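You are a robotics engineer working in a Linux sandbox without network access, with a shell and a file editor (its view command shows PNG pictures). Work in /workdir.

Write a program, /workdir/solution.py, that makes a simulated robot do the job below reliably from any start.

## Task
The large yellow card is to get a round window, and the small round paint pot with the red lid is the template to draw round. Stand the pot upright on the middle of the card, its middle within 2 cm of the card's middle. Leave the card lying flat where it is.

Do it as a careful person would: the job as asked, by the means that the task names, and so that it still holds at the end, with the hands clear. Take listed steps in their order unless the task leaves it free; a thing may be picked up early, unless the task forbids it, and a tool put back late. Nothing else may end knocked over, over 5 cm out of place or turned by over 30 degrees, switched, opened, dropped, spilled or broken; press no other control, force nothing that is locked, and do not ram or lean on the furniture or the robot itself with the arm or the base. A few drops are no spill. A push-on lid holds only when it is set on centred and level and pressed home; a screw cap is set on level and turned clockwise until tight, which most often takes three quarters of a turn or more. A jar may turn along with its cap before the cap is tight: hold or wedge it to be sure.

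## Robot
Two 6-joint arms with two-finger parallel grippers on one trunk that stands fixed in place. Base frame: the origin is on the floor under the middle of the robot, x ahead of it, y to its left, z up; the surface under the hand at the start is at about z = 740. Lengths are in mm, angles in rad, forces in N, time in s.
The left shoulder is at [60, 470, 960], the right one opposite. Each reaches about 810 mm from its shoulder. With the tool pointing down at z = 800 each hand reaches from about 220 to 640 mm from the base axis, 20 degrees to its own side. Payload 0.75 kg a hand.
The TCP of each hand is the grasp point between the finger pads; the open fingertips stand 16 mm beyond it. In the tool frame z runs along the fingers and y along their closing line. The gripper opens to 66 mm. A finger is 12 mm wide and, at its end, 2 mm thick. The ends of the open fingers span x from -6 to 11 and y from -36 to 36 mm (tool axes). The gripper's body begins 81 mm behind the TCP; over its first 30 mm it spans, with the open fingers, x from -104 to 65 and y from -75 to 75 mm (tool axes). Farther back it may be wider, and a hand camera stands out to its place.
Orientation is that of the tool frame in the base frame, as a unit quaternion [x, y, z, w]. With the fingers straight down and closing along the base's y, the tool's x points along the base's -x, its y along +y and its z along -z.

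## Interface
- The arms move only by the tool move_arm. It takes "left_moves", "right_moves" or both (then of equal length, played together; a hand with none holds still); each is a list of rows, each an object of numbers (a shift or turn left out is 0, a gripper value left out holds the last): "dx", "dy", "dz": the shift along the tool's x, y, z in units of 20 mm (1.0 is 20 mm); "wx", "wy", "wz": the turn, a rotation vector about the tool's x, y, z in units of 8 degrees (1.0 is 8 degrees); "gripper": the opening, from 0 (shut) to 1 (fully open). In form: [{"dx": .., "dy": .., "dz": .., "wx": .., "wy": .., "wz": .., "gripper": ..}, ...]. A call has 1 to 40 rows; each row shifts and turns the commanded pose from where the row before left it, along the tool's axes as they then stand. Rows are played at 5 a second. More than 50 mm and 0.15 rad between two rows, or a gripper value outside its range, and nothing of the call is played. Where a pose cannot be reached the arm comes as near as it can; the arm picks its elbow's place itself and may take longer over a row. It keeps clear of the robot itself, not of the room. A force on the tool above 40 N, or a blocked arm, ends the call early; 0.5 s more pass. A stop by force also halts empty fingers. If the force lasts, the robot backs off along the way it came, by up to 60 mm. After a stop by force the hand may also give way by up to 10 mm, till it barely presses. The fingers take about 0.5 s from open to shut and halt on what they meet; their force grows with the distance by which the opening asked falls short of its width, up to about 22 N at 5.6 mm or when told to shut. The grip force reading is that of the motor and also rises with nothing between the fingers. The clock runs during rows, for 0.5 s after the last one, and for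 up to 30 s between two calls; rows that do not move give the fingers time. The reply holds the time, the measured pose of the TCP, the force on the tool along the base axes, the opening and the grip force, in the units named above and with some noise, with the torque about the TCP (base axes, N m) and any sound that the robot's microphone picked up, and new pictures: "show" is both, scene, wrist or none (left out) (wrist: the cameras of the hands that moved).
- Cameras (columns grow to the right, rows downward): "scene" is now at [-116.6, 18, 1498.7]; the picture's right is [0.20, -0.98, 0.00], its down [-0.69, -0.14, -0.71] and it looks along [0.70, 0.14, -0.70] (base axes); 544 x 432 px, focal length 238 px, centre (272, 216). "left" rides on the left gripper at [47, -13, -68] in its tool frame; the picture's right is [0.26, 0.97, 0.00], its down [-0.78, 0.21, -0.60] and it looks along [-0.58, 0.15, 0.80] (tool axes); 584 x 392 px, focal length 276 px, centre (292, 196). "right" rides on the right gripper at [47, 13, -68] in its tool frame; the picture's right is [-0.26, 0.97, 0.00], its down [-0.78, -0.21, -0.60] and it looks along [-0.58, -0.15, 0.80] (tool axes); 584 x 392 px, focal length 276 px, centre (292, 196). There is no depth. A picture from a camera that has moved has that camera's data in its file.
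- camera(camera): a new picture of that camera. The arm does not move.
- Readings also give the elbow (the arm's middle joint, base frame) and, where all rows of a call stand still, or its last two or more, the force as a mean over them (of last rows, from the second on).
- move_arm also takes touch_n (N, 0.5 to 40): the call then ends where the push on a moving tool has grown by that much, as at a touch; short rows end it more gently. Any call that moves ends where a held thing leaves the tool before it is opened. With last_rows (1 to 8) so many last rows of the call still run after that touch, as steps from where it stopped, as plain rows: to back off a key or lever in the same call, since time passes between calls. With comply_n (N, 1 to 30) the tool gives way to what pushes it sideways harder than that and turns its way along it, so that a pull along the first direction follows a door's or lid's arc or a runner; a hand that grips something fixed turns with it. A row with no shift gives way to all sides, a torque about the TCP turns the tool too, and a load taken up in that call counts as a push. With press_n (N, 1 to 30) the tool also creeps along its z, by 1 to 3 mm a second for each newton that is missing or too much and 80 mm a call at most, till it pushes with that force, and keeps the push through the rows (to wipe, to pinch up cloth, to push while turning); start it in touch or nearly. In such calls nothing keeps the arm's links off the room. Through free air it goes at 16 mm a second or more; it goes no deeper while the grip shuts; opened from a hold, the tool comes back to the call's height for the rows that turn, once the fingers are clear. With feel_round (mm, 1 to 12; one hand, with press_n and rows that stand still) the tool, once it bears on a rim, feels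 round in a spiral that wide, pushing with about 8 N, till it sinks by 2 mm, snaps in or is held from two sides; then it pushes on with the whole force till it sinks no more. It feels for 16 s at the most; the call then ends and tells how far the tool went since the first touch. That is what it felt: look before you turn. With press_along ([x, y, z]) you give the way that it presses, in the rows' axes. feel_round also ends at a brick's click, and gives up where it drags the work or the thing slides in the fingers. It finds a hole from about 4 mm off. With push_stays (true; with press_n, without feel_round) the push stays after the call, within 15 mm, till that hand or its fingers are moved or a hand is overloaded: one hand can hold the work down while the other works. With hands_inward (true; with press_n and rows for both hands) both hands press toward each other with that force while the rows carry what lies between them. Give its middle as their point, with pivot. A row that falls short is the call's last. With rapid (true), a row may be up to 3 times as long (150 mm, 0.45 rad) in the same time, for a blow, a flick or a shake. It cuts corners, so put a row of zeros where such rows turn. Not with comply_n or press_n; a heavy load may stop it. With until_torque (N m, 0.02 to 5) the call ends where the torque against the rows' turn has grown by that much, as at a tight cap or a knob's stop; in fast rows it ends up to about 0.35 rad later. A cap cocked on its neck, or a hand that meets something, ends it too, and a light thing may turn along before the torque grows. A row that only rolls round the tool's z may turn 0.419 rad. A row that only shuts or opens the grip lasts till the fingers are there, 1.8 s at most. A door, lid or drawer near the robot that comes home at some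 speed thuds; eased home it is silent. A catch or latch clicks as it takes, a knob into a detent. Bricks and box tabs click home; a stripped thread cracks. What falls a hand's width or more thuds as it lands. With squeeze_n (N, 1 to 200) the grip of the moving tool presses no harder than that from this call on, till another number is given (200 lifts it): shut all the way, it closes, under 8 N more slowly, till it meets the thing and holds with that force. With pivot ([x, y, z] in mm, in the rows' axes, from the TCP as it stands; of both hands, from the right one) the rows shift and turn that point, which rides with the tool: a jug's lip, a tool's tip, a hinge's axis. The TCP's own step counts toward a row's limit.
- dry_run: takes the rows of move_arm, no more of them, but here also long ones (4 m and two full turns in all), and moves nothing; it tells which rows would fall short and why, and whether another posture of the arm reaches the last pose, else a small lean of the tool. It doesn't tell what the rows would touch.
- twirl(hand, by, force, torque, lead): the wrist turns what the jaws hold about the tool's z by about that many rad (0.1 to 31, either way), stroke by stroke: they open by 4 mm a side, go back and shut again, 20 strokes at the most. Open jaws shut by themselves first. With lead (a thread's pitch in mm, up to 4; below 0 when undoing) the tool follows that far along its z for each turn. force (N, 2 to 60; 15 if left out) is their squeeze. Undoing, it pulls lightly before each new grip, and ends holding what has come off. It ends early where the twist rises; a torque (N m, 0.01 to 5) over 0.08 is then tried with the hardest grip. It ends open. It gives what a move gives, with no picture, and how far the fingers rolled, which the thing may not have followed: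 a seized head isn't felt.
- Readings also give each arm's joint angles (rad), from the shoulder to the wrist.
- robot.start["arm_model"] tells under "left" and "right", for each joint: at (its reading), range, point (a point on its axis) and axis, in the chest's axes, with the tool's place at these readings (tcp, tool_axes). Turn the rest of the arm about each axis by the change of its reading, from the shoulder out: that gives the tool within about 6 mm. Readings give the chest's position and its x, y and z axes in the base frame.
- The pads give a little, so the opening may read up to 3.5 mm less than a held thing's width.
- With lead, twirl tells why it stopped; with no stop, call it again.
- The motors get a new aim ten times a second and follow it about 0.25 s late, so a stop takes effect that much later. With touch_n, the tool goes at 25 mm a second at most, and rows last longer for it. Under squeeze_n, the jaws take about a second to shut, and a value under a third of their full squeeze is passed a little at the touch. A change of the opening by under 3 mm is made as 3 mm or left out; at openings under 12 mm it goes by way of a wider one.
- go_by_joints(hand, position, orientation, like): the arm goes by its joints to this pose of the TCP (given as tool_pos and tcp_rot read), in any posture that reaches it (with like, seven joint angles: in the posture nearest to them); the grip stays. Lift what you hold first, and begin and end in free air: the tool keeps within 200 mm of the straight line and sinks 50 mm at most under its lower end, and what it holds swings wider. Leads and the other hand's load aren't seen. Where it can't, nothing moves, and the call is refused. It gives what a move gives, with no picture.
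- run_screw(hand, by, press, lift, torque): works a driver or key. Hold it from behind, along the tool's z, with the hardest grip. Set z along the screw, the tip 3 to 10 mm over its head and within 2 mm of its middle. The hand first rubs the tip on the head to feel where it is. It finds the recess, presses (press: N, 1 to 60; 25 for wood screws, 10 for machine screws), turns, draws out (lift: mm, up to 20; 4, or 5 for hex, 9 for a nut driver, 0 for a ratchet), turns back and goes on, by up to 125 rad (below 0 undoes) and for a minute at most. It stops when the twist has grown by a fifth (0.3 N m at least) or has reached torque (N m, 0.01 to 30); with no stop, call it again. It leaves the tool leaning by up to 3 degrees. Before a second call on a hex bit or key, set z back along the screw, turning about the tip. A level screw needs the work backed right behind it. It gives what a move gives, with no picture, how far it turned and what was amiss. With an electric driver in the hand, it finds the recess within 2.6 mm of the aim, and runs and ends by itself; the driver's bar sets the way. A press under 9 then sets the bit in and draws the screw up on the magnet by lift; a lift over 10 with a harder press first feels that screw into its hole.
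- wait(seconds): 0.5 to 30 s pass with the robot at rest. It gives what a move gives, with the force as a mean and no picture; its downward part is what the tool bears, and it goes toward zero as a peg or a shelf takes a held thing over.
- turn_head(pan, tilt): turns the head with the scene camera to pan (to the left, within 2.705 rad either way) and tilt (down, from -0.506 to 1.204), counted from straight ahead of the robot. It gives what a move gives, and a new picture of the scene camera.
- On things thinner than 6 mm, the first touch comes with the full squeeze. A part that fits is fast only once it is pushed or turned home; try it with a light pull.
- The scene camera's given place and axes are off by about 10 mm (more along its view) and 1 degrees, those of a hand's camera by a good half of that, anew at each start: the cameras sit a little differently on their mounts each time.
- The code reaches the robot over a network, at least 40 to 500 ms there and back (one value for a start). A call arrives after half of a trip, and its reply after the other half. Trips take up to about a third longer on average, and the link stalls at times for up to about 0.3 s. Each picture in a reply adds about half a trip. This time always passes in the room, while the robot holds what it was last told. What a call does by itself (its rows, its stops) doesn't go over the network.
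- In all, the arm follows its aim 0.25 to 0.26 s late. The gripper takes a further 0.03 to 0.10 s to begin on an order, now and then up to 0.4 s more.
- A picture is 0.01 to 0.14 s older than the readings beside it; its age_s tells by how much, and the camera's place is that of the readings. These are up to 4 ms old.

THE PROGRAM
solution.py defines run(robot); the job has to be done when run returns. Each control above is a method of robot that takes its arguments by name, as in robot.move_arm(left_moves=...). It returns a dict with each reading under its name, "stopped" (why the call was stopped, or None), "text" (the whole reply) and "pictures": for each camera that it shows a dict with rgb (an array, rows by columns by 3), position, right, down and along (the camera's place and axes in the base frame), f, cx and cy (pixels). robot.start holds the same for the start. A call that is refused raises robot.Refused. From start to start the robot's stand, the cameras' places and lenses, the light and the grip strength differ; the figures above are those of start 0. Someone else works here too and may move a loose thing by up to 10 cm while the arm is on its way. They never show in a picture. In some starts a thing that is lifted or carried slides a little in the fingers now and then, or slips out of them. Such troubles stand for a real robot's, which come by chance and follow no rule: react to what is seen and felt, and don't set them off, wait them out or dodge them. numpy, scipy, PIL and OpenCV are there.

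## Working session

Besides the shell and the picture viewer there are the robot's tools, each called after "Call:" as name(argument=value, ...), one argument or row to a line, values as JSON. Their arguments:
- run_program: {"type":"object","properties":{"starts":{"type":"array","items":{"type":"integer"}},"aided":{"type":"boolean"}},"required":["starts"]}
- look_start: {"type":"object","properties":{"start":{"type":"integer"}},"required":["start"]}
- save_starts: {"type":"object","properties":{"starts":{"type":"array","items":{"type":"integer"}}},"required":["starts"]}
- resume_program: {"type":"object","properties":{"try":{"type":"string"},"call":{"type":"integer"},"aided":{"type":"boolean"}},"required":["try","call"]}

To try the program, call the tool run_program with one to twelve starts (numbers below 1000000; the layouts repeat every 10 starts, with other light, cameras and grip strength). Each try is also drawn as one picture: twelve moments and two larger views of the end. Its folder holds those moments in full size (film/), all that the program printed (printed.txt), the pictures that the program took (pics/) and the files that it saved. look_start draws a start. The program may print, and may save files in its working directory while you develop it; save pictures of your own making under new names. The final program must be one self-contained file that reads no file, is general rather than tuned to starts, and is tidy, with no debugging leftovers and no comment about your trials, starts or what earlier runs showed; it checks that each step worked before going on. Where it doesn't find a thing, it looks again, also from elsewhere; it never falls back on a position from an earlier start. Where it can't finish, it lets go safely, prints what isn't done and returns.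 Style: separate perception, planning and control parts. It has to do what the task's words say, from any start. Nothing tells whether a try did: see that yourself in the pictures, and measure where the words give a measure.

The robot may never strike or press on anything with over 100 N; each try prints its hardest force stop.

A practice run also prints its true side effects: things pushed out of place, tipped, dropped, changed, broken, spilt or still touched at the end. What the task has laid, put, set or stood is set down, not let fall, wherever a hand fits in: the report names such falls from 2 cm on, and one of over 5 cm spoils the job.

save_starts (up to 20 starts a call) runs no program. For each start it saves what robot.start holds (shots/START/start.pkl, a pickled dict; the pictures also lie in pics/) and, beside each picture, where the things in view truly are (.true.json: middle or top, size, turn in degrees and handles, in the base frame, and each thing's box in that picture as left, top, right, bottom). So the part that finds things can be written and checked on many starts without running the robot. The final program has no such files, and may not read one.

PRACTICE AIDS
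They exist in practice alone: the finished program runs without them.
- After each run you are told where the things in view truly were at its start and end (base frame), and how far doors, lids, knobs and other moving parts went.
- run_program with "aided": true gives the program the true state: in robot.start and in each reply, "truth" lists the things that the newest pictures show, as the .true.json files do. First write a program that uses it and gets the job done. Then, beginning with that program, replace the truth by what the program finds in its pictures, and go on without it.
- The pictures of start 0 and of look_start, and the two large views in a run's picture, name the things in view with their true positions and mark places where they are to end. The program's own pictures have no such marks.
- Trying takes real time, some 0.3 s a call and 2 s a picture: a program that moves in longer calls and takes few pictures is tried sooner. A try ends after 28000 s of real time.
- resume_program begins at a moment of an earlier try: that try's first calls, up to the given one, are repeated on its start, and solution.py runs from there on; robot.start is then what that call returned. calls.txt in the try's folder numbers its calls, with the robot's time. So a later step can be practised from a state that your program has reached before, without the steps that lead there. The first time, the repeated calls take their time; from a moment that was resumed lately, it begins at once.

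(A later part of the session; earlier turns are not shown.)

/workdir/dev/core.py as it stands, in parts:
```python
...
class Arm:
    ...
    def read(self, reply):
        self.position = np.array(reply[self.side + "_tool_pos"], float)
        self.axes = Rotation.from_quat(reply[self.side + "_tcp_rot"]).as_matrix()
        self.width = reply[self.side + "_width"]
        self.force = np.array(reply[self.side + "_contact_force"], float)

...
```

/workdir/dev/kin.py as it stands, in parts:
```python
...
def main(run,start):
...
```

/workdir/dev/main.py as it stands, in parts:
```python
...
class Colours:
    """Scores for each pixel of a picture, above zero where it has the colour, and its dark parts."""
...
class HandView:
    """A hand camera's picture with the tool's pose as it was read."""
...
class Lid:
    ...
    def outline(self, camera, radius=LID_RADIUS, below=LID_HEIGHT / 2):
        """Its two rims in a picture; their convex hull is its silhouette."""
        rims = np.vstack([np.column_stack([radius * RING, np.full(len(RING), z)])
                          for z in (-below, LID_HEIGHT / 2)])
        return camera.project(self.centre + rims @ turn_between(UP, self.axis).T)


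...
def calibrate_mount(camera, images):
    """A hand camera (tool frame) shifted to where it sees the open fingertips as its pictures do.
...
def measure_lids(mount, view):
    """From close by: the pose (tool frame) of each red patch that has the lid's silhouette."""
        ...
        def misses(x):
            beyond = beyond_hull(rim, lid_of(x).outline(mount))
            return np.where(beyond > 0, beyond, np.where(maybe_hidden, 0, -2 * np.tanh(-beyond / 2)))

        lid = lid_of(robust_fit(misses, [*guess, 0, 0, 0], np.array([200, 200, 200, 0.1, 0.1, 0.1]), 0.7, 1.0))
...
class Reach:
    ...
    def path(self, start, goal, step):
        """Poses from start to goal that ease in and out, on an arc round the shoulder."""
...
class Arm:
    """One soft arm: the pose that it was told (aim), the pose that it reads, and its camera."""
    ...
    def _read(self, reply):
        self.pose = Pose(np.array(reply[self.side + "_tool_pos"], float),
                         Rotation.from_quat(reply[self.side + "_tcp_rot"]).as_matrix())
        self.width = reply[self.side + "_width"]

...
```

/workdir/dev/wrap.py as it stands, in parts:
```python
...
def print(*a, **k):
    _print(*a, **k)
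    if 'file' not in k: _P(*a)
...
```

```bash
cd /workdir; cat dev/t3.py; cat dev/wrap.py; cat dev/dump.py; cat dev/t2.py
```

```text
import sys,pickle,json,time
sys.path.insert(0,'dev')
from main import *
np.set_printoptions(precision=1,suppress=True,linewidth=200)
for i in range(20):
    s=pickle.load(open(f'shots/{i}/start.pkl','rb'));o=[]
    class Rb: start=s
    for c in('scene','left'):
        pic=s['pictures'][c];cam,col=Camera.of(pic),Colours(pic['rgb'])
        p,k=find_pot(cam,col),find_card(cam,col);o+=[c,p if p is None else p[:2],k and k.centre[:2]]
    for side in('left','right'):
        A=Arm(Rb,side);m=calibrate_mount(A.given_mount,A.open_images);o.append(m and m.position-A.given_mount.position)
    print(i,*o)
for run in('005_start0','006_start0'):
  log=pickle.load(open(f'runs/{run}/log.pkl','rb'))
  class Rb: start=log[0][2]
  L=Arm(Rb,'left');L.mount=calibrate_mount(L.given_mount,L.open_images);V={}
  for i,(n,kw,r) in enumerate(log):
    if 'left' in (r.get('pictures') or {}) and i>3:
        L._read(r);V[i]=v=HandView(Colours(r['pictures']['left']['rgb']),L.pose);t=time.time()
        if L.width>60:
            s=sight_pot(L.mount,v);print(i,s and (s.in_tool,s.centre),'%.2f'%(time.time()-t))
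            if i==29: sk=s.skew
            if i==6: 
                lean=np.radians(35);ro=L.reach.levelling_roll(s.centre,lean,s.skew);print('roll',np.degrees(ro),(L.reach.hand_axes(s.centre,lean,ro)@s.skew)[2,1]*57)
        else:
            l=sight_held_lid(L.mount,v);print(i,'held',l and (l.centre,np.degrees(v.pose.axes@l.axis)),'%.2f'%(time.time()-t))
            if i==42: lid=l
for ids in([38,42],[42],[36,38,42]):
  for d in([0,0],[20,0],[-20,20],[0,-40],[50,50]):
    t=time.time();r=measure_card(L.mount,[V[i] for i in ids],lid,Card(np.array([652+d[0],153+d[1],743.]),1.5477,np.array([196.8,147.2])),sk)
    print(ids,d,r and (r[0].centre,r[0].size,r[0].centre-V[42].pose.skewed(r[1]).point(lid.centre)),'%.2f'%(time.time()-t))
print([o['centre'] for o in log[42][2]['truth'] if 'lid' in o['name'] and 'pot' in o['name']])


import pickle as _pk
np.set_printoptions(precision=1, suppress=True, linewidth=200)
_S = {}
def _truth():
    for n, kw, r in reversed(_S['log']):
        if r.get('pictures'):
            t = r.get('truth') or []
            l = [o for o in t if o['name'] == 'paint pot lid']
            return (l[0]['centre'], l[0]['tilt']) if l else None
class _Spy:
    def __init__(s, robot):
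        s._r = robot; s.start = robot.start; s.Refused = robot.Refused; s.log = _S['log'] = [('start', {}, dict(robot.start))]
    def __getattr__(s, n):
        f = getattr(s._r, n)
        def g(**kw):
            rep = f(**kw); s.log.append((n, kw, dict(rep)))
            side = 'right' if 'right_moves' in kw and 'left_moves' not in kw else 'left'
            if side + '_tool_pos' in rep:
                _P('   #%d %s t=%.1f' % (len(s.log)-1, n, rep['clock']), side[0], rep[side+'_tool_pos'], 'F', rep[side+'_contact_force'], 'w', rep[side+'_width'], rep.get('stopped') or '')
            return rep
        return g
_F = open('trace.txt', 'w')
def _P(*a): print(*a, file=_F, flush=True)
_print = print
def print(*a, **k):
    _print(*a, **k)
    if 'file' not in k: _P(*a)
def _trace(name, fmt):
    f = globals()[name]
    def g(*a, **k):
        r = f(*a, **k); _P(name, 'NONE' if r is None else fmt(r, a), 'truth', _truth()); return r
    globals()[name] = g
_trace('sight_pot', lambda r, a: (f'{r.in_tool} base {r.centre} skew {np.degrees(Rotation.from_matrix(r.skew).as_rotvec())}'))
_trace('sight_held_lid', lambda r, a: f'{r.centre} axis {np.degrees(a[1].pose.axes @ r.axis)[:2]}')
_trace('measure_card', lambda r, a: f'{r[0].centre} {r[0].size} moved {r[0].centre-a[3].centre} card-lid {r[0].centre-a[1][-1].pose.skewed(r[1]).point(a[2].centre)}')
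_trace('find_pot', lambda r, a: f'{r}')
_trace('find_card', lambda r, a: f'{r.centre} {r.size}')
_trace('calibrate_mount', lambda r, a: f'{r.position-a[0].position}')
_run = run
def run(robot):
    spy = _Spy(robot)
    try: _run(spy)
    finally: _pk.dump(spy.log, open('log.pkl', 'wb'))
import pickle,sys,cv2,numpy as np
run=sys.argv[1];cols=int(sys.argv[2]);ids=[int(a) for a in sys.argv[3:]]
log=pickle.load(open(f'runs/{run}/log.pkl','rb'))
ims=[]
for i,(n,kw,r) in enumerate(log):
    for c,p in (r.get('pictures') or {}).items():
        if (ids and i not in ids) or i==0: continue
        im=np.ascontiguousarray(p['rgb'][:,:,::-1]);o=np.zeros((400,584,3),np.uint8);o[:min(400,im.shape[0]),:im.shape[1]]=im[:400]
        cv2.putText(o,f'#{i} {c}',(4,390),0,0.6,(0,255,255),2);ims.append(o)
while len(ims)%cols: ims.append(ims[0]*0)
cv2.imwrite('dev/z.png',np.vstack([np.hstack(ims[r:r+cols]) for r in range(0,len(ims),cols)]))
import sys,pickle,json,time
sys.path.insert(0,'dev')
from core import *
np.set_printoptions(precision=1,suppress=True,linewidth=200)
run=sys.argv[1];ids=[int(a) for a in sys.argv[2:]]
log=pickle.load(open(f'runs/{run}/log.pkl','rb'))
class Rb: start=log[0][2]
L=Arm(Rb,'left');ims=[]
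L.mount=calibrate_mount(L.given_mount,[r['pictures']['left']['rgb'] for n,k,r in log if 'left' in (r.get('pictures') or {}) and r.get('left_width',0)>65][:3])
for i,(n,kw,r) in enumerate(log):
    if 'left' in (r.get('pictures') or {}) and (not ids or i in ids):
        L.read(r);rgb=r['pictures']['left']['rgb'];col=Colours(rgb);lid=measure_lid(L.mount,col,L.axes.T@UP)
        print(i,lid and (lid.centre,np.degrees(L.axes@lid.axis)))
        im=np.ascontiguousarray(rgb[:,:,::-1]);m=(col.glossy_red>0).astype(np.uint8)
        cv2.drawContours(im,cv2.findContours(m,cv2.RETR_LIST,cv2.CHAIN_APPROX_NONE)[0],-1,(255,255,0),1)
        if lid: cv2.polylines(im,[cv2.convexHull(np.rint(lid_outline(L.mount,lid.centre,lid.axis)*8).astype(np.int32))],True,(0,255,0),1,cv2.LINE_AA,3)
        cv2.putText(im,f'#{i}',(4,280),0,0.6,(0,255,255),2);ims.append(im[:290])
while len(ims)%3: ims.append(ims[0]*0)
cv2.imwrite('dev/z.png',np.vstack([np.hstack(ims[r:r+3]) for r in range(0,len(ims),3)]))
```

```bash
cd /workdir; sed -n 405,512p dev/main.py; grep -n "def measure_lid" -A48 dev/core.py
```

```text
    def _wrist(self, point, lean):
        return point - self.hand_length * (np.sin(lean) * self.outward(point) - np.cos(lean) * UP)

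    def _arm_pitches(self, wrist):
        """How far the upper arm and the forearm point above the level."""
        offset = wrist - self.shoulder
        middle = np.arctan2(offset[2], norm(offset[:2]))
        fold = np.arccos(min(norm(offset) / self.arm_length, 1.0))
        return middle + fold, middle - fold

    def shoulder_pitch(self, pose):
        return self._arm_pitches(pose.point(-self.hand_length * UP))[0]

    def stretch(self, points, lean):
        return max(norm(self._wrist(point, lean) - self.shoulder) for point in points) / self.arm_length

    def lean_for(self, points, least=0.0):
        """The least lean that reaches all the points with ease, else the greatest."""
        return next((lean for lean in LEANS if lean >= least and self.stretch(points, lean) <= EASY_STRETCH),
                    LEANS[-1])

    def within_reach(self, point, lean):
        """The point, drawn toward the shoulder as far as need be."""
        excess = max(self.stretch([point], lean) - FULL_STRETCH, 0.0)
        return point - excess * self.arm_length * self.outward(point)

    def hand_axes(self, point, lean, roll=0.0):
        """Tool axes at a point, swung aside where the wrist would otherwise be straight and lock."""
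        wrist_bend = np.pi / 2 - lean + self._arm_pitches(self._wrist(point, lean))[1]
        swing = self.mirror[1] * MOST_SWING * np.clip(1 - wrist_bend / EASY_BEND, 0, 1)
        heading = turn(swing * UP) @ self.outward(point)
        z = np.sin(lean) * heading - np.cos(lean) * UP
        y = np.cross(UP, heading)
        return np.column_stack([np.cross(y, z), y, z]) @ turn(roll * UP)

    def levelling_roll(self, point, lean, skew):
        """The roll about the fingers that brings the jaws' true closing line level."""
        axes, closing = self.hand_axes(point, lean), skew[:, 1]
        up = axes.T @ UP
        return float(np.clip(np.arcsin(np.clip(-(up @ closing) / np.sin(lean), -1, 1)), -0.3, 0.3))

    def looking_pose(self, lid_centre):
        axes = self.hand_axes(lid_centre + 100 * UP, LOOKING_LEAN)
        return Pose(self.within_reach(lid_centre - axes @ LID_WHEN_LOOKING, LOOKING_LEAN), axes)

    def raised(self, pose, angle):
        """The pose with the whole arm turned upward about the shoulder."""
        rotation = turn(-angle * self.sideways(pose.position))
        return Pose(self.shoulder + rotation @ (pose.position - self.shoulder), rotation @ pose.axes)

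    def path(self, start, goal, step):
        """Poses from start to goal that ease in and out, on an arc round the shoulder."""
        def cylindrical(point):
            x, y, z = point - self.shoulder
            return np.array([np.hypot(x, y), np.arctan2(y, x), z])

        first, last = cylindrical(start.position), cylindrical(goal.position)
        rotation = Rotation.from_matrix(start.axes.T @ goal.axes).as_rotvec()
        length = norm((last - first) * [1, max(first[0], last[0]), 1])
        count = int(np.clip(np.ceil(1.5 * max(length / step, norm(rotation) / 0.13)), 1, 36))
        poses = []
        for time in np.arange(1, count + 1) / count:
            share = time ** 2 * (3 - 2 * time)
            radius, azimuth, z = first + share * (last - first)
            poses.append(Pose(self.shoulder + [radius * np.cos(azimuth), radius * np.sin(azimuth), z],
                              start.axes @ turn(share * rotation)))
        return poses


def rows_through(poses):
    """The rows of move_arm that lead from the first pose through the others."""
    rows = []
    for before, after in zip(poses, poses[1:]):
        shift = before.axes.T @ (after.position - before.position) / 20
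        twist = Rotation.from_matrix(before.axes.T @ after.axes).as_rotvec(degrees=True) / 8
        rows.append(dict(zip(("dx", "dy", "dz", "wx", "wy", "wz"), map(float, [*shift, *twist]))))
    return rows


# --------------------------------------------------------------------------------- control

class Setback(Exception):
    """A step didn't work out."""


class Arm:
    """One soft arm: the pose that it was told (aim), the pose that it reads, and its camera."""

    def __init__(self, robot, side):
        self.robot, self.side = robot, side
        self.reach = Reach(robot.start, side)
        self._read(robot.start)
        self.aim = self.pose
        self.droop = 0.03  # how far the shoulder hangs back while it lifts; learnt on the way
        picture = robot.start["pictures"][side]
        self.given_mount = Camera.of(picture).carried_by(self.pose.inverse())
        self.open_images = [picture["rgb"]]
        self.mount = None

    def _read(self, reply):
        self.pose = Pose(np.array(reply[self.side + "_tool_pos"], float),
                         Rotation.from_quat(reply[self.side + "_tcp_rot"]).as_matrix())
        self.width = reply[self.side + "_width"]

    def _play(self, rows, **options):
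        reply = self.robot.move_arm(**{self.side + "_moves": rows}, **options)
        self._read(reply)
        self.cut_short = reply["stopped"] or ("out of reach" if "out of reach" in reply["text"] else None)
240:def measure_lid(camera, colours, up):
241-    """The lid's pose from close by, in the camera's frame of reference, or None."""
242-    red = colours.glossy_red
243-    solid = ndimage.binary_opening(red > 0, iterations=3)
244-    for patch in patches(solid, 900)[:2]:
245-        rim = rim_points(red, grow(patch, 2) & (red > 0) | patch)
246-        if len(rim) < 100:
247-            continue
248-        rim = rim[::len(rim) // 200 + 1]
249-        at_finger = mask_at(grow(colours.dark, 3), rim)
250-        middle, radius = cv2.minEnclosingCircle(rim.astype(np.float32))
251-        guess = camera.position + camera.rays(middle)[0] * LID_RADIUS * camera.f / radius
252-
253-        def lid_of(x):
254-            return Lid(x[:3], turn(x[3:]) @ up)
255-
256-        def misses(x):
257-            lid = lid_of(x)
258-            beyond = beyond_hull(rim, lid_outline(camera, lid.centre, lid.axis))
259-            return np.where(at_finger, np.maximum(beyond, 0), beyond)
260-
261-        x = robust_fit(lambda x: np.append(misses(x), x[3:] / 0.2), [*guess, 0, 0, 0], [1, 1, 1, .02, .02, .02])
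262-        on_outline = np.abs(misses(x)[~at_finger]) < 2
263-        if on_outline.sum() > 0.35 * len(rim) and on_outline.mean() > 0.7:
264-            return lid_of(x)
265-    return None
266-
267-
268-# ------------------------------------------------------------------ planning
269-
270-LID_IN_GRIP = np.array([1.5, 0.0, -4.0])       # middle of the lid in the tool frame
271-LEANS = np.radians(np.arange(25, 47))
272-EASY_STRETCH = 0.925                           # of the arm's length; it gets stiff beyond
273-FULL_STRETCH = 0.975
274-EASY_BEND = 0.45
275-MOST_SWING = 0.6
276-
277-
278-class Reach:
279-    """How one arm holds its hand: fingers down, leaning away from the shoulder."""
280-
281-    def __init__(self, start, side):
282-        model = start["arm_model"][side]
283-        shoulder, elbow, wrist = (np.array(model["point"][i]) for i in (1, 3, 5))
284-        self.shoulder = np.array(start["chest position"]) + shoulder
285-        self.arm_length = np.linalg.norm(elbow - shoulder) + np.linalg.norm(wrist - elbow)
286-        self.hand_length = np.linalg.norm(np.array(model["tcp"]) - wrist)
287-        self.sign = np.sign(self.shoulder[1])
288-
```

```bash
cd /workdir; cat > dev/t4.py <<'EOF'
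import sys,pickle,json,time
sys.path.insert(0,'dev')
from main import *
np.set_printoptions(precision=1,suppress=True,linewidth=200)
run=sys.argv[1];ids=[int(a) for a in sys.argv[2:]]
log=pickle.load(open(f'runs/{run}/log.pkl','rb'))
class Rb: start=log[0][2]
L=Arm(Rb,'left');ims=[]
L.mount=calibrate_mount(L.given_mount,[r['pictures']['left']['rgb'] for n,k,r in log if 'left' in (r.get('pictures') or {}) and r.get('left_width',0)>65][:2])
for i,(n,kw,r) in enumerate(log):
    if 'left' in (r.get('pictures') or {}) and (not ids or i in ids):
        L._read(r);rgb=r['pictures']['left']['rgb'];col=Colours(rgb);lids=list(measure_lids(L.mount,HandView(col,L.pose)))
        print(i,L.width,[(lid.centre,np.degrees(L.pose.axes@lid.axis)) for lid in lids])
        im=np.ascontiguousarray(rgb[:,:,::-1]);m=(col.glossy_red>0).astype(np.uint8)
        cv2.drawContours(im,cv2.findContours(m,cv2.RETR_LIST,cv2.CHAIN_APPROX_NONE)[0],-1,(255,255,0),1)
        for lid in lids: cv2.polylines(im,[cv2.convexHull(np.rint(lid.outline(L.mount)*8).astype(np.int32))],True,(0,255,0),1,cv2.LINE_AA,3)
        cv2.putText(im,f'#{i}',(4,380),0,0.6,(0,255,255),2);ims.append(im)
while len(ims)%3: ims.append(ims[0]*0)
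cv2.imwrite('dev/z.png',np.vstack([np.hstack(ims[r:r+3]) for r in range(0,len(ims),3)]))
EOF
python3 dev/t4.py 006_start0 29 36 38 40 42 54 57 59
```

```text
29 66.0 [(array([ 3.2,  0.4, -6.9]), array([ 3.1,  2.9, 57.1]))]
36 48.1 [(array([ 3.6,  0.2, -7.6]), array([ 2.8,  3.9, 57.1]))]
38 48.1 [(array([  3.8,  -0.3, -10.1]), array([ 0.1,  6.6, 56.9]))]
40 48.1 []
42 48.1 [(array([ 4.3,  0.1, -8.4]), array([ 4.1,  4.2, 57. ]))]
54 48.1 []
57 66.0 []
59 66.0 []
```

View /workdir/dev/z.png

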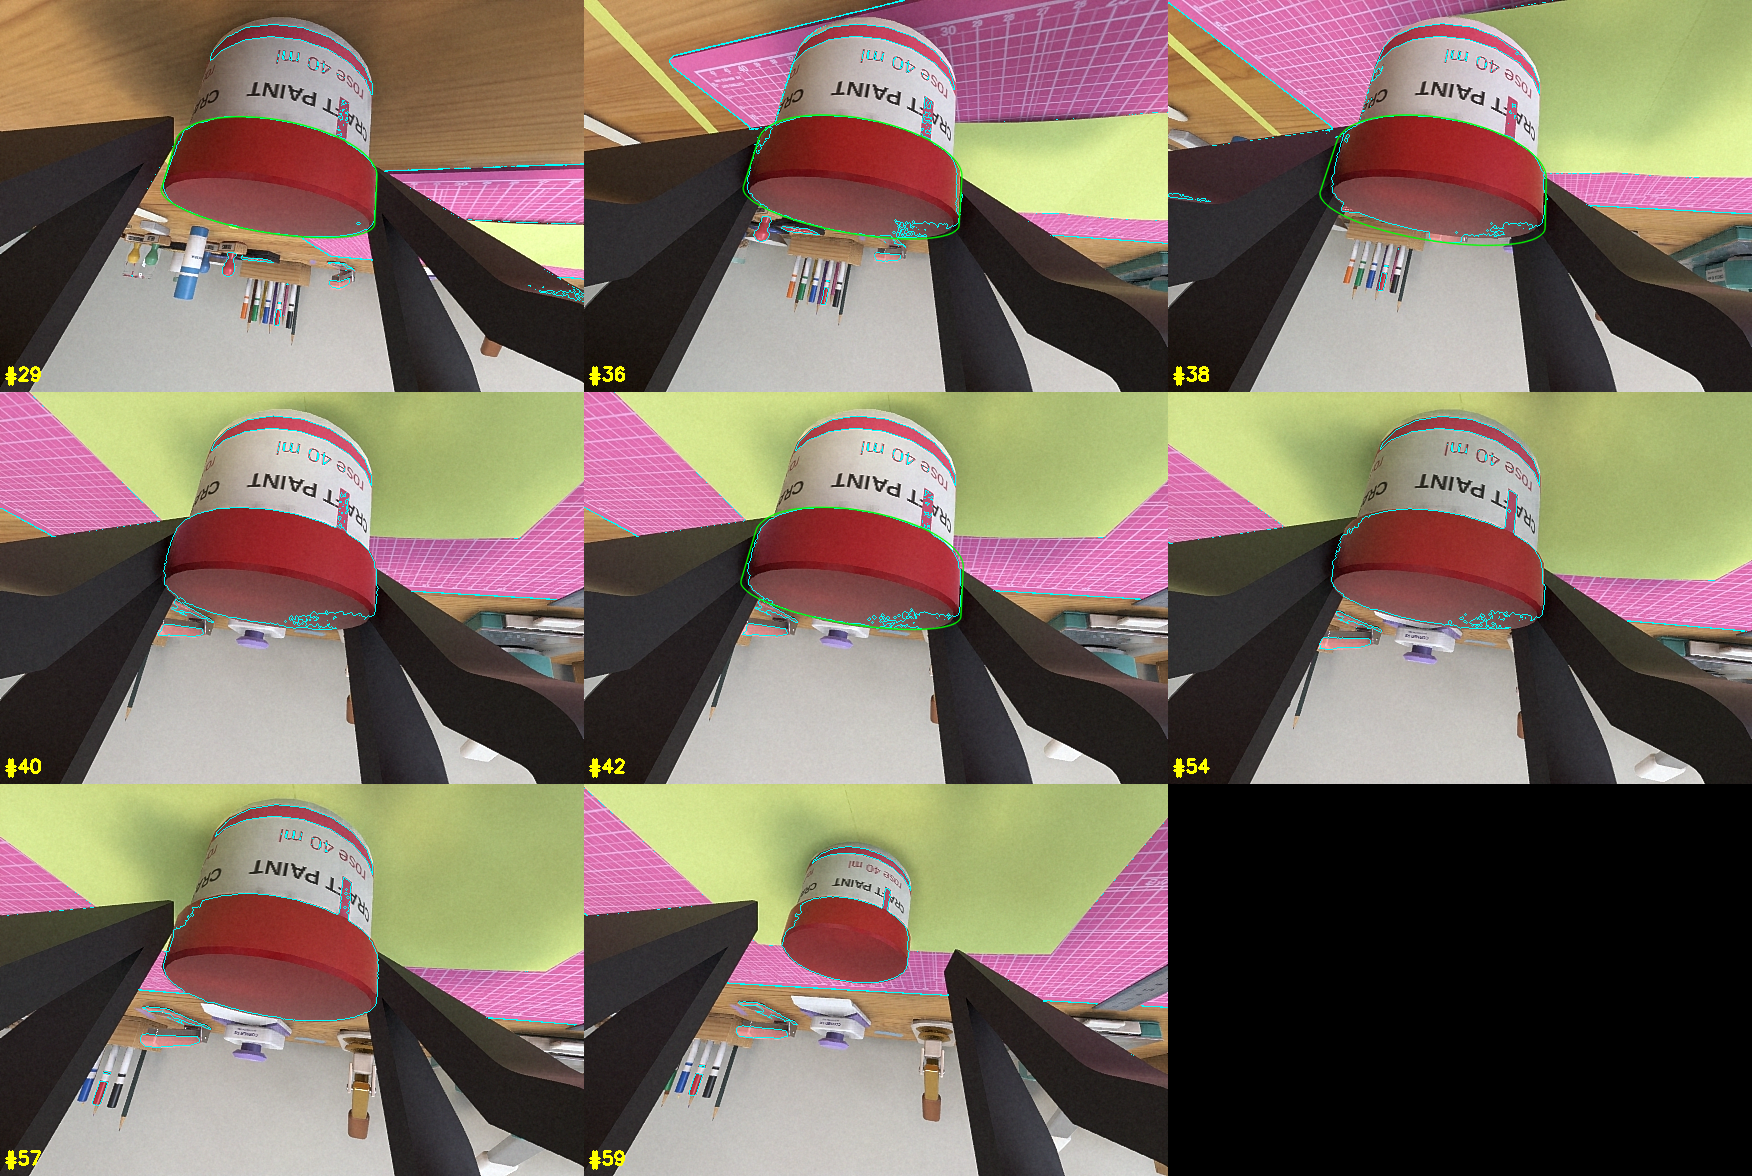

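```bash
cd /workdir; python3 - <<'EOF'
s=open('dev/main.py').read()
s=s.replace("""            return np.where(beyond > 0, beyond, np.where(maybe_hidden, 0, -2 * np.tanh(-beyond / 2)))
""","""            return np.where(maybe_hidden, np.maximum(beyond, 0), beyond)
""")
open('dev/main.py','w').write(s)
EOF
python3 dev/t4.py 006_start0; python3 dev/t4.py 005_start0;python3 dev/t4.py 006_start0 29 36 38 40 42 54 57 59 >/dev/null
```

```text
0 66.0 []
3 66.0 []
6 66.0 [(array([ -4.5, -13.3, 141.1]), array([ 3. ,  2.4, 57.2]))]
10 66.0 [(array([ 5. ,  8.5, 45.8]), array([ 3. ,  3.3, 57.1]))]
15 66.0 [(array([-8.8, -3. , 43.1]), array([ 2.5,  3.5, 57.1]))]
20 66.0 [(array([ 3.3, -0.8, 46.2]), array([ 2.8,  3.4, 57.1]))]
25 66.0 [(array([ 2.5,  1.5, 16.4]), array([ 2.4,  3. , 57.2]))]
29 66.0 [(array([ 3.1,  0.5, -6.8]), array([ 3.1,  3. , 57.1]))]
31 48.1 [(array([ 3.7,  0.3, -7.7]), array([ 3.6,  2.6, 57.1]))]
34 48.1 [(array([ 3.7,  0.3, -7.7]), array([ 4.7,  0.5, 57.1]))]
36 48.1 [(array([ 3.5, -0.6, -7.5]), array([ 3.5,  5.6, 56.9]))]
38 48.1 [(array([ 4.3, -0.5, -8.6]), array([ 3.3,  6. , 56.9]))]
40 48.1 [(array([ 4.1, -0.2, -8.1]), array([ 4.4,  4.7, 56.9]))]
42 48.1 [(array([ 3.9, -0. , -7.8]), array([ 3.9,  4.4, 57. ]))]
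54 48.1 [(array([ 3.8,  0.2, -7.7]), array([ 2.8,  4.2, 57.1]))]
57 66.0 [(array([ 4. ,  0.5, -6.6]), array([ 1.9,  4.1, 57.1]))]
59 66.0 [(array([-15.3,  -2. ,  39.6]), array([ 0.9,  5. , 57.1]))]
61 66.0 [(array([-39.9,  -3.5, 137.3]), array([ 0.6,  4.9, 57.1]))]
0 66.0 []
3 66.0 []
6 66.0 [(array([ -5.7, -12.5, 140.5]), array([ 3.1,  2.3, 57.2]))]
10 66.0 [(array([ 9. , 11.9, 44.2]), array([ 3.2,  3. , 57.1]))]
15 66.0 [(array([-1.7, -1.8, 42.7]), array([ 3.1,  3.2, 57.1]))]
19 66.0 [(array([ 2.5,  0.5, 16.1]), array([ 3. ,  3.1, 57.1]))]
22 66.0 []
```

View /workdir/dev/z.png

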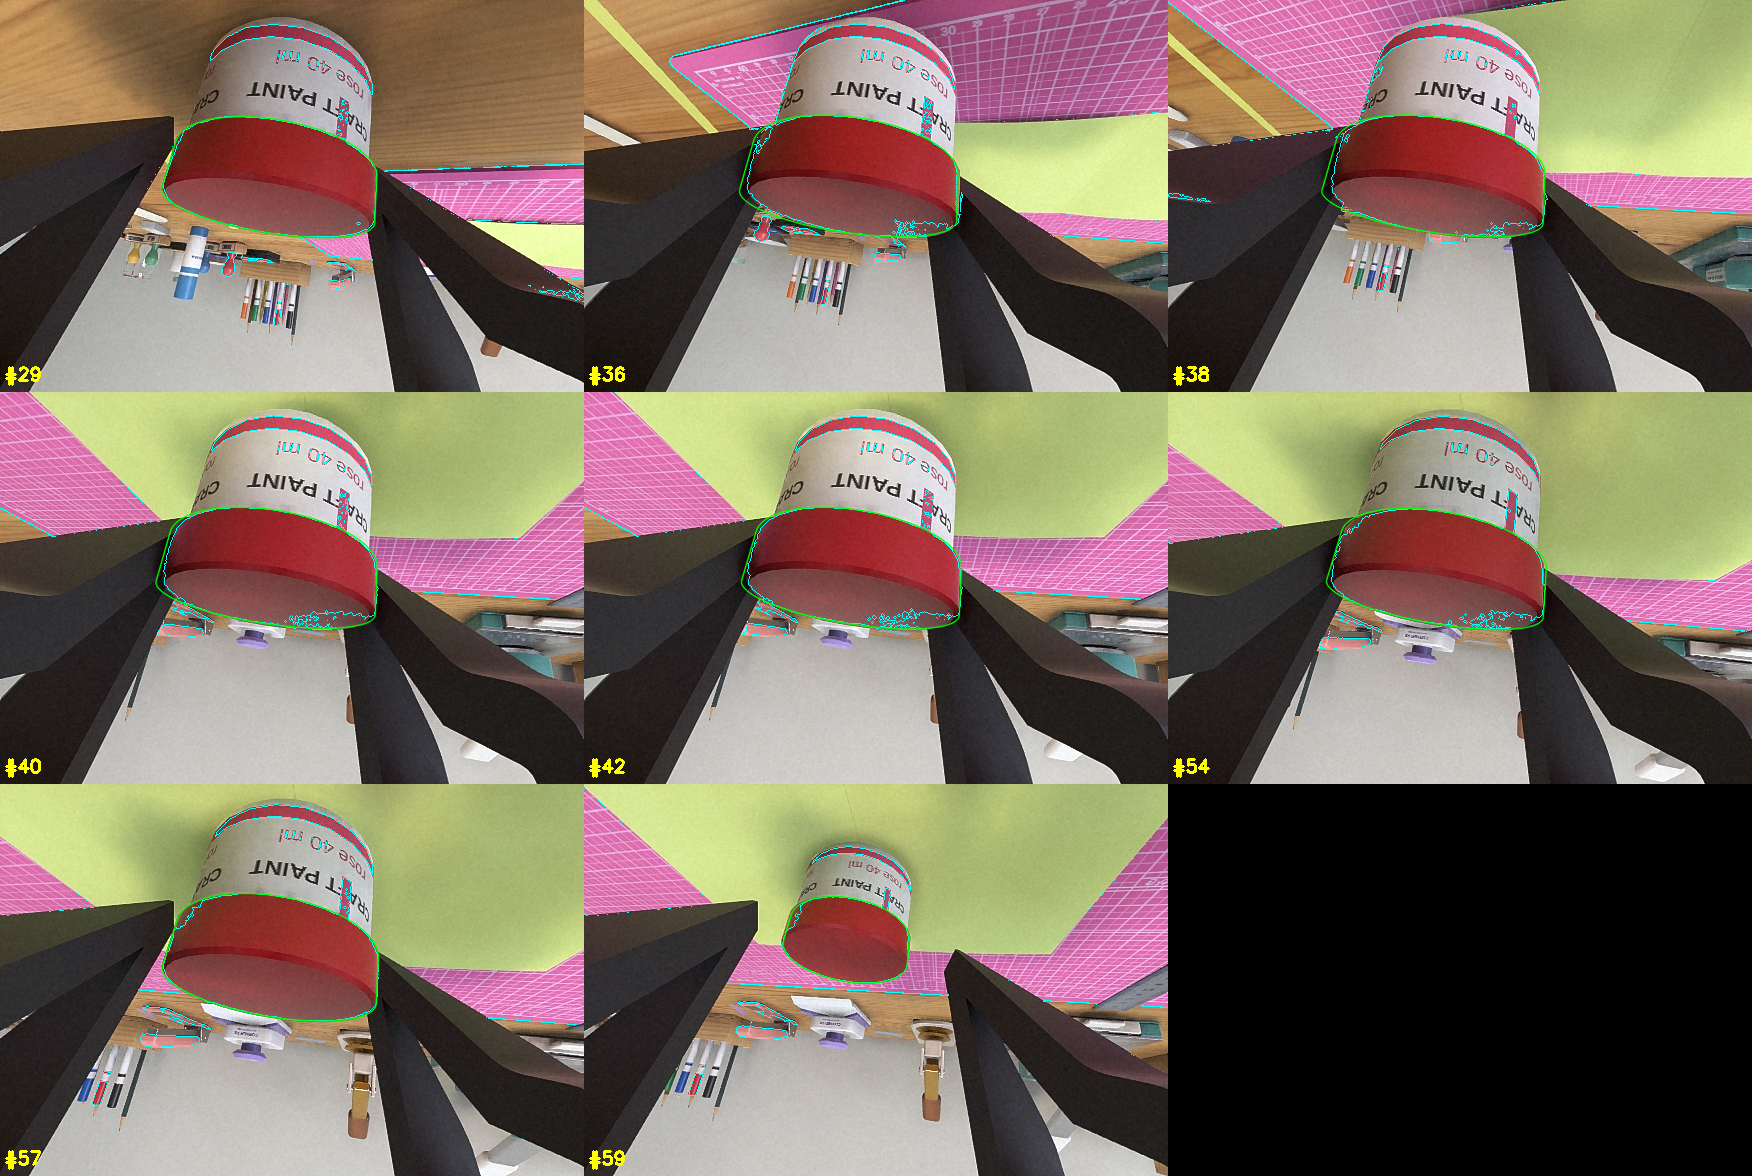

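```bash
cd /workdir; python3 dev/t4.py 005_start0 15 19 22; python3 dev/t3.py | tail -18
```

```text
15 66.0 [(array([-1.7, -1.8, 42.7]), array([ 3.1,  3.2, 57.1]))]
19 66.0 [(array([ 2.5,  0.5, 16.1]), array([ 3. ,  3.1, 57.1]))]
22 66.0 []
59 (array([-15.2,  -2. ,  39.5]), array([659.8, 149.8, 779.5])) 0.06
61 (array([-39.9,  -3.5, 137.2]), array([663.9, 152.3, 774.1])) 0.05
[38, 42] [0, 0] (array([649.6, 151.5, 746.4]), array([198.5, 147.2]), array([  0.4,  -0.6, -62.1])) 0.04
[38, 42] [20, 0] (array([650. , 151.4, 746.3]), array([198.7, 147. ]), array([  0.7,  -0.6, -62.1])) 0.04
[38, 42] [-20, 20] (array([649.3, 151.7, 746.5]), array([198.4, 147.3]), array([ -0. ,  -0.3, -62. ])) 0.04
[38, 42] [0, -40] (array([649.7, 151.1, 746.3]), array([198.6, 147.2]), array([  0.4,  -1. , -62.1])) 0.04
[38, 42] [50, 50] (array([650.4, 151.8, 746.3]), array([198.8, 146.8]), array([  1.1,  -0.2, -62.2])) 0.04
[42] [0, 0] (array([650.2, 152. , 746.5]), array([199.1, 147.2]), array([  1. ,  -0. , -61.9])) 0.02
[42] [20, 0] (array([650.8, 152.1, 746.4]), array([199.2, 147. ]), array([  1.6,   0. , -62. ])) 0.02
[42] [-20, 20] (array([649.6, 152.2, 746.6]), array([198.9, 147.3]), array([  0.4,   0.2, -61.8])) 0.02
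[42] [0, -40] (array([650. , 151.5, 746.5]), array([199.1, 147.2]), array([  0.8,  -0.6, -61.9])) 0.02
[42] [50, 50] (array([652. , 152.8, 746.3]), array([199.4, 146.8]), array([  2.8,   0.8, -62.1])) 0.03
[36, 38, 42] [0, 0] (array([648. , 153.4, 746.4]), array([199. , 152.4]), array([ -1.2,   1.5, -62. ])) 0.07
[36, 38, 42] [20, 0] (array([648.2, 153.3, 746.3]), array([199.1, 152.3]), array([ -1. ,   1.4, -62.1])) 0.08
[36, 38, 42] [-20, 20] (array([647.7, 153.7, 746.5]), array([198.8, 152.4]), array([ -1.5,   1.8, -62. ])) 0.08
[36, 38, 42] [0, -40] (array([648.1, 153.1, 746.3]), array([199.1, 152.4]), array([ -1.1,   1.2, -62.1])) 0.08
[36, 38, 42] [50, 50] (array([648.3, 153.6, 746.3]), array([199.1, 152.2]), array([ -0.9,   1.7, -62.1])) 0.08
[[646.0, 145.0, 805.0]]
```

View /workdir/dev/z.png

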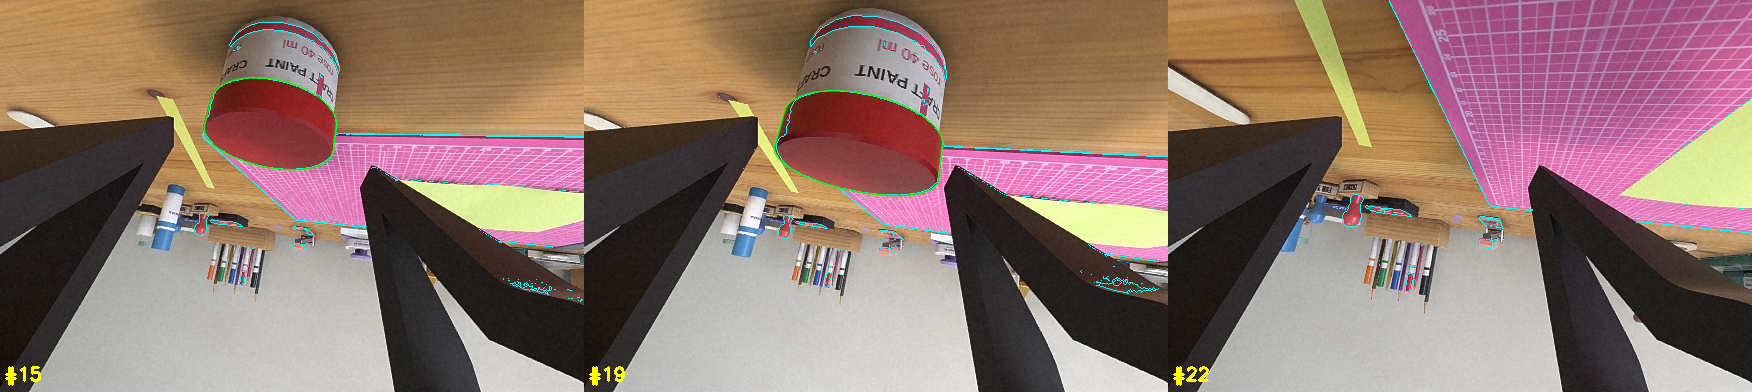

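```bash
cd /workdir; sed -n 372,404p dev/main.py; cat dev/main.py dev/wrap.py > solution.py
```

```text
@dataclass
class Stage:
    """A stop on the way in to the pot; the last three are in tool axes."""
    standoff: float
    slack: tuple  # errors in the readings that are left alone
    aligned: tuple  # errors seen that allow the next step
    safe: tuple  # errors seen that can be put right from here


APPROACH = (Stage(65, (12, 1.5, 12), (20, 4.0, 20), (35, 30, 35)),
            Stage(42, (8, 1.2, 8), (12, 2.5, 12), (20, 12, 20)),
            Stage(20, (6, 1.2, 6), (9, 3.0, 10), (14, 7, 16)),
            Stage(0, (2.5, 1.5, 2.5), (4.5, 4.0, 6), (10, 7, 14)))


class Reach:
    """How one arm holds its hand: fingers down, leaning away from the shoulder."""

    def __init__(self, start, side):
        model = start["arm_model"][side]
        shoulder, elbow, wrist = (np.array(model["point"][i]) for i in (1, 3, 5))
        self.shoulder = np.array(start["chest position"]) + shoulder
        self.arm_length = norm(elbow - shoulder) + norm(wrist - elbow)
        self.hand_length = norm(np.array(model["tcp"]) - wrist)
        self.mirror = np.array([1.0, np.sign(self.shoulder[1]), 1.0])

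    def outward(self, point):
        return unit((point - self.shoulder) * LEVEL)

    def sideways(self, point):
        return np.cross(UP, self.outward(point))
```

Call:
run_program(
  starts=[0,1,2],
  aided=true,
)

```text
start 0: the program ran to its end; ended at 64 s after 44 calls; force stops 0; side effects: none; picture: runs/007_start0/film.png
truly, at the start (base frame, mm): paint pot middle [430.0, 10.0, 760.0], turned -90.0 degrees; perforated card middle [643.0, 146.0, 744.0], its own corners [[572.0, 249.0, 742.0], [564.0, 50.0, 742.0], [714.0, 44.0, 742.0], [722.0, 243.0, 742.0]], 100% lying open; paint pot lid middle [430.0, 10.0, 776.0], turned -90.0 degrees; paper strip middle [550.0, -114.0, 740.0], its own corners [[452.0, -78.0, 740.0], [645.0, -160.0, 740.0], [649.0, -151.0, 740.0], [456.0, -69.0, 740.0]], 100% lying open; paper folding stick middle [535.0, -225.0, 743.0], turned -4.0 degrees; steel ruler middle [651.0, 321.0, 742.0], turned 179.0 degrees; cutting mat middle [650.0, 150.0, 741.0], turned -90.0 degrees; glue stick cap middle [655.0, -215.0, 816.0], turned -90.0 degrees; wooden gift tag middle [515.0, -350.0, 741.0], turned -96.0 degrees; glue stick middle [655.0, -215.0, 778.0], turned -90.0 degrees; eraser middle [650.0, -290.0, 745.0], turned -22.0 degrees; perforated card middle [545.0, 585.0, 742.0], its own corners [[467.0, 682.0, 740.0], [474.0, 483.0, 740.0], [623.0, 488.0, 740.0], [616.0, 687.0, 740.0]], 100% lying open; wooden gift tag middle [510.0, -445.0, 741.0], turned -85.0 degrees
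truly, at the end (base frame, mm): paint pot middle [648.0, 144.0, 762.0], turned -81.0 degrees; perforated card middle [643.0, 146.0, 743.0], its own corners [[572.0, 249.0, 742.0], [564.0, 49.0, 742.0], [714.0, 43.0, 742.0], [722.0, 243.0, 742.0]], 100% lying open; wooden gift tag middle [515.0, -350.0, 741.0], turned -96.0 degrees; wooden gift tag middle [510.0, -445.0, 741.0], turned -85.0 degrees; paper folding stick middle [535.0, -225.0, 743.0], turned -4.0 degrees; perforated card middle [545.0, 585.0, 742.0], its own corners [[467.0, 682.0, 740.0], [474.0, 483.0, 740.0], [623.0, 488.0, 740.0], [616.0, 687.0, 740.0]], 100% lying open; glue stick cap middle [655.0, -215.0, 816.0], turned -90.0 degrees; wooden plaque middle [640.0, -415.0, 743.0], turned -86.0 degrees
truly, parts that move: corner rounder button slides from 0 (shut) to 8 (open) mm: -0 at the start, -0 to -0 on the way, -0 at the end; punch drawer slides from 0 (shut) to 92 (open) mm: 0 at the start, 0 to 0 on the way, 0 at the end; circle punch ram slides from 0 (shut) to 4 (open) mm: -0 at the start, -0 to -0 on the way, -0 at the end; embosser lever turns from 0 (shut) to 28 (open) degrees: -0 at the start, -0 to -0 on the way, -0 at the end; circle punch lever turns from 0 (shut) to 24 (open) degrees: -0 at the start, -0 to -0 on the way, -0 at the end; embosser upper die slides from 0 (shut) to 4 (open) mm: -0 at the start, -0 to -0 on the way, -0 at the end
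Done: the pot stands upright on the card, 5 mm from its middle.

start 1: the program ran to its end; ended at 62 s after 39 calls; force stops 0; side effects: none; picture: runs/007_start1/film.png
truly, at the start (base frame, mm): paint pot middle [380.0, 10.0, 760.0], turned -90.0 degrees; perforated card middle [593.0, 146.0, 744.0], its own corners [[522.0, 249.0, 742.0], [514.0, 50.0, 742.0], [664.0, 44.0, 742.0], [672.0, 243.0, 742.0]], 100% lying open; paint pot lid middle [380.0, 10.0, 776.0], turned -90.0 degrees; paper strip middle [500.0, -114.0, 740.0], its own corners [[402.0, -78.0, 740.0], [595.0, -160.0, 740.0], [599.0, -151.0, 740.0], [406.0, -69.0, 740.0]], 100% lying open; paper folding stick middle [485.0, -225.0, 743.0], turned -4.0 degrees; glue stick cap middle [605.0, -215.0, 816.0], turned -90.0 degrees; glue stick middle [605.0, -215.0, 778.0], turned -90.0 degrees; wooden gift tag middle [465.0, -350.0, 741.0], turned -96.0 degrees; eraser middle [600.0, -290.0, 745.0], turned -22.0 degrees; steel ruler middle [601.0, 321.0, 742.0], turned 179.0 degrees; cutting mat middle [600.0, 150.0, 741.0], turned -90.0 degrees; thanks stamp middle [705.0, -228.0, 768.0], turned -71.0 degrees; wooden gift tag middle [460.0, -445.0, 741.0], turned -85.0 degrees; wooden plaque middle [590.0, -415.0, 743.0], turned -86.0 degrees; for you stamp middle [728.0, -297.0, 768.0], turned -114.0 degrees; hello stamp middle [684.0, -378.0, 768.0], turned -84.0 degrees
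truly, at the end (base frame, mm): paint pot middle [598.0, 143.0, 762.0], turned -66.0 degrees; perforated card middle [594.0, 146.0, 743.0], its own corners [[523.0, 249.0, 742.0], [515.0, 49.0, 742.0], [665.0, 43.0, 742.0], [672.0, 243.0, 742.0]], 100% lying open; wooden gift tag middle [465.0, -350.0, 741.0], turned -96.0 degrees; wooden gift tag middle [460.0, -445.0, 741.0], turned -85.0 degrees; paper folding stick middle [485.0, -225.0, 743.0], turned -4.0 degrees; glue stick cap middle [605.0, -215.0, 816.0], turned -90.0 degrees; perforated card middle [495.0, 585.0, 742.0], its own corners [[417.0, 682.0, 740.0], [424.0, 483.0, 740.0], [573.0, 488.0, 740.0], [566.0, 687.0, 740.0]], 100% lying open; wooden plaque middle [590.0, -415.0, 743.0], turned -86.0 degrees; steel ruler middle [601.0, 321.0, 742.0], turned 179.0 degrees; eraser middle [600.0, -290.0, 745.0], turned -22.0 degrees; glue stick middle [605.0, -215.0, 778.0], turned -90.0 degrees; paper strip middle [500.0, -114.0, 740.0], its own corners [[402.0, -78.0, 740.0], [595.0, -160.0, 740.0], [599.0, -151.0, 740.0], [406.0, -69.0, 740.0]], 100% lying open; paint pot lid middle [598.0, 143.0, 779.0], turned -66.0 degrees
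truly, parts that move: corner rounder button slides from 0 (shut) to 8 (open) mm: -0 at the start, -0 to -0 on the way, -0 at the end; punch drawer slides from 0 (shut) to 92 (open) mm: 0 at the start, 0 to 0 on the way, 0 at the end; embosser lever turns from 0 (shut) to 28 (open) degrees: -0 at the start, -0 to -0 on the way, -0 at the end; embosser upper die slides from 0 (shut) to 4 (open) mm: -0 at the start, -0 to -0 on the way, -0 at the end; circle punch ram slides from 0 (shut) to 4 (open) mm: -0 at the start, -0 to -0 on the way, -0 at the end; circle punch lever turns from 0 (shut) to 24 (open) degrees: -0 at the start, -0 to -0 on the way, -0 at the end
Done: the pot stands upright on the card, 4 mm from its middle.

start 2: the program ran to its end; ended at 84 s after 48 calls; force stops 0; side effects: none; picture: runs/007_start2/film.png
truly, at the start (base frame, mm): paint pot middle [380.0, -40.0, 760.0], turned -90.0 degrees; perforated card middle [593.0, 96.0, 744.0], its own corners [[522.0, 199.0, 742.0], [514.0, 0.0, 742.0], [664.0, -6.0, 742.0], [672.0, 193.0, 742.0]], 100% lying open; paint pot lid middle [380.0, -40.0, 776.0], turned -90.0 degrees; paper strip middle [500.0, -164.0, 740.0], its own corners [[402.0, -128.0, 740.0], [595.0, -210.0, 740.0], [599.0, -201.0, 740.0], [406.0, -119.0, 740.0]], 100% lying open; paper folding stick middle [485.0, -275.0, 743.0], turned -4.0 degrees; glue stick cap middle [605.0, -265.0, 816.0], turned -90.0 degrees; glue stick middle [605.0, -265.0, 778.0], turned -90.0 degrees; cutting mat middle [600.0, 100.0, 741.0], turned -90.0 degrees; steel ruler middle [601.0, 271.0, 742.0], turned 179.0 degrees; wooden gift tag middle [465.0, -400.0, 741.0], turned -96.0 degrees; eraser middle [600.0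, -340.0, 745.0], turned -22.0 degrees
truly, at the end (base frame, mm): paint pot middle [588.0, 93.0, 762.0], turned -67.0 degrees; perforated card middle [593.0, 96.0, 743.0], its own corners [[522.0, 199.0, 742.0], [514.0, -1.0, 742.0], [664.0, -7.0, 742.0], [672.0, 193.0, 742.0]], 100% lying open; wooden gift tag middle [460.0, -495.0, 741.0], turned -85.0 degrees; paint pot lid middle [588.0, 93.0, 779.0], turned -67.0 degrees; wooden gift tag middle [465.0, -400.0, 741.0], turned -96.0 degrees; green-backed scouring sponge middle [580.0, -625.0, 756.0]; cutting mat middle [600.0, 100.0, 741.0], turned -90.0 degrees; wooden plaque middle [590.0, -465.0, 743.0], turned -86.0 degrees; steel ruler middle [601.0, 271.0, 742.0], turned 179.0 degrees
truly, parts that move: corner rounder button slides from 0 (shut) to 8 (open) mm: -0 at the start, -0 to -0 on the way, -0 at the end; embosser upper die slides from 0 (shut) to 4 (open) mm: -0 at the start, -0 to -0 on the way, -0 at the end; embosser lever turns from 0 (shut) to 28 (open) degrees: -0 at the start, -0 to -0 on the way, -0 at the end; punch drawer slides from 0 (shut) to 92 (open) mm: 0 at the start, 0 to 0 on the way, 0 at the end; circle punch ram slides from 0 (shut) to 4 (open) mm: -0 at the start, -0 to -0 on the way, -0 at the end
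Done: the pot stands upright on the card, 4 mm from its middle.
```

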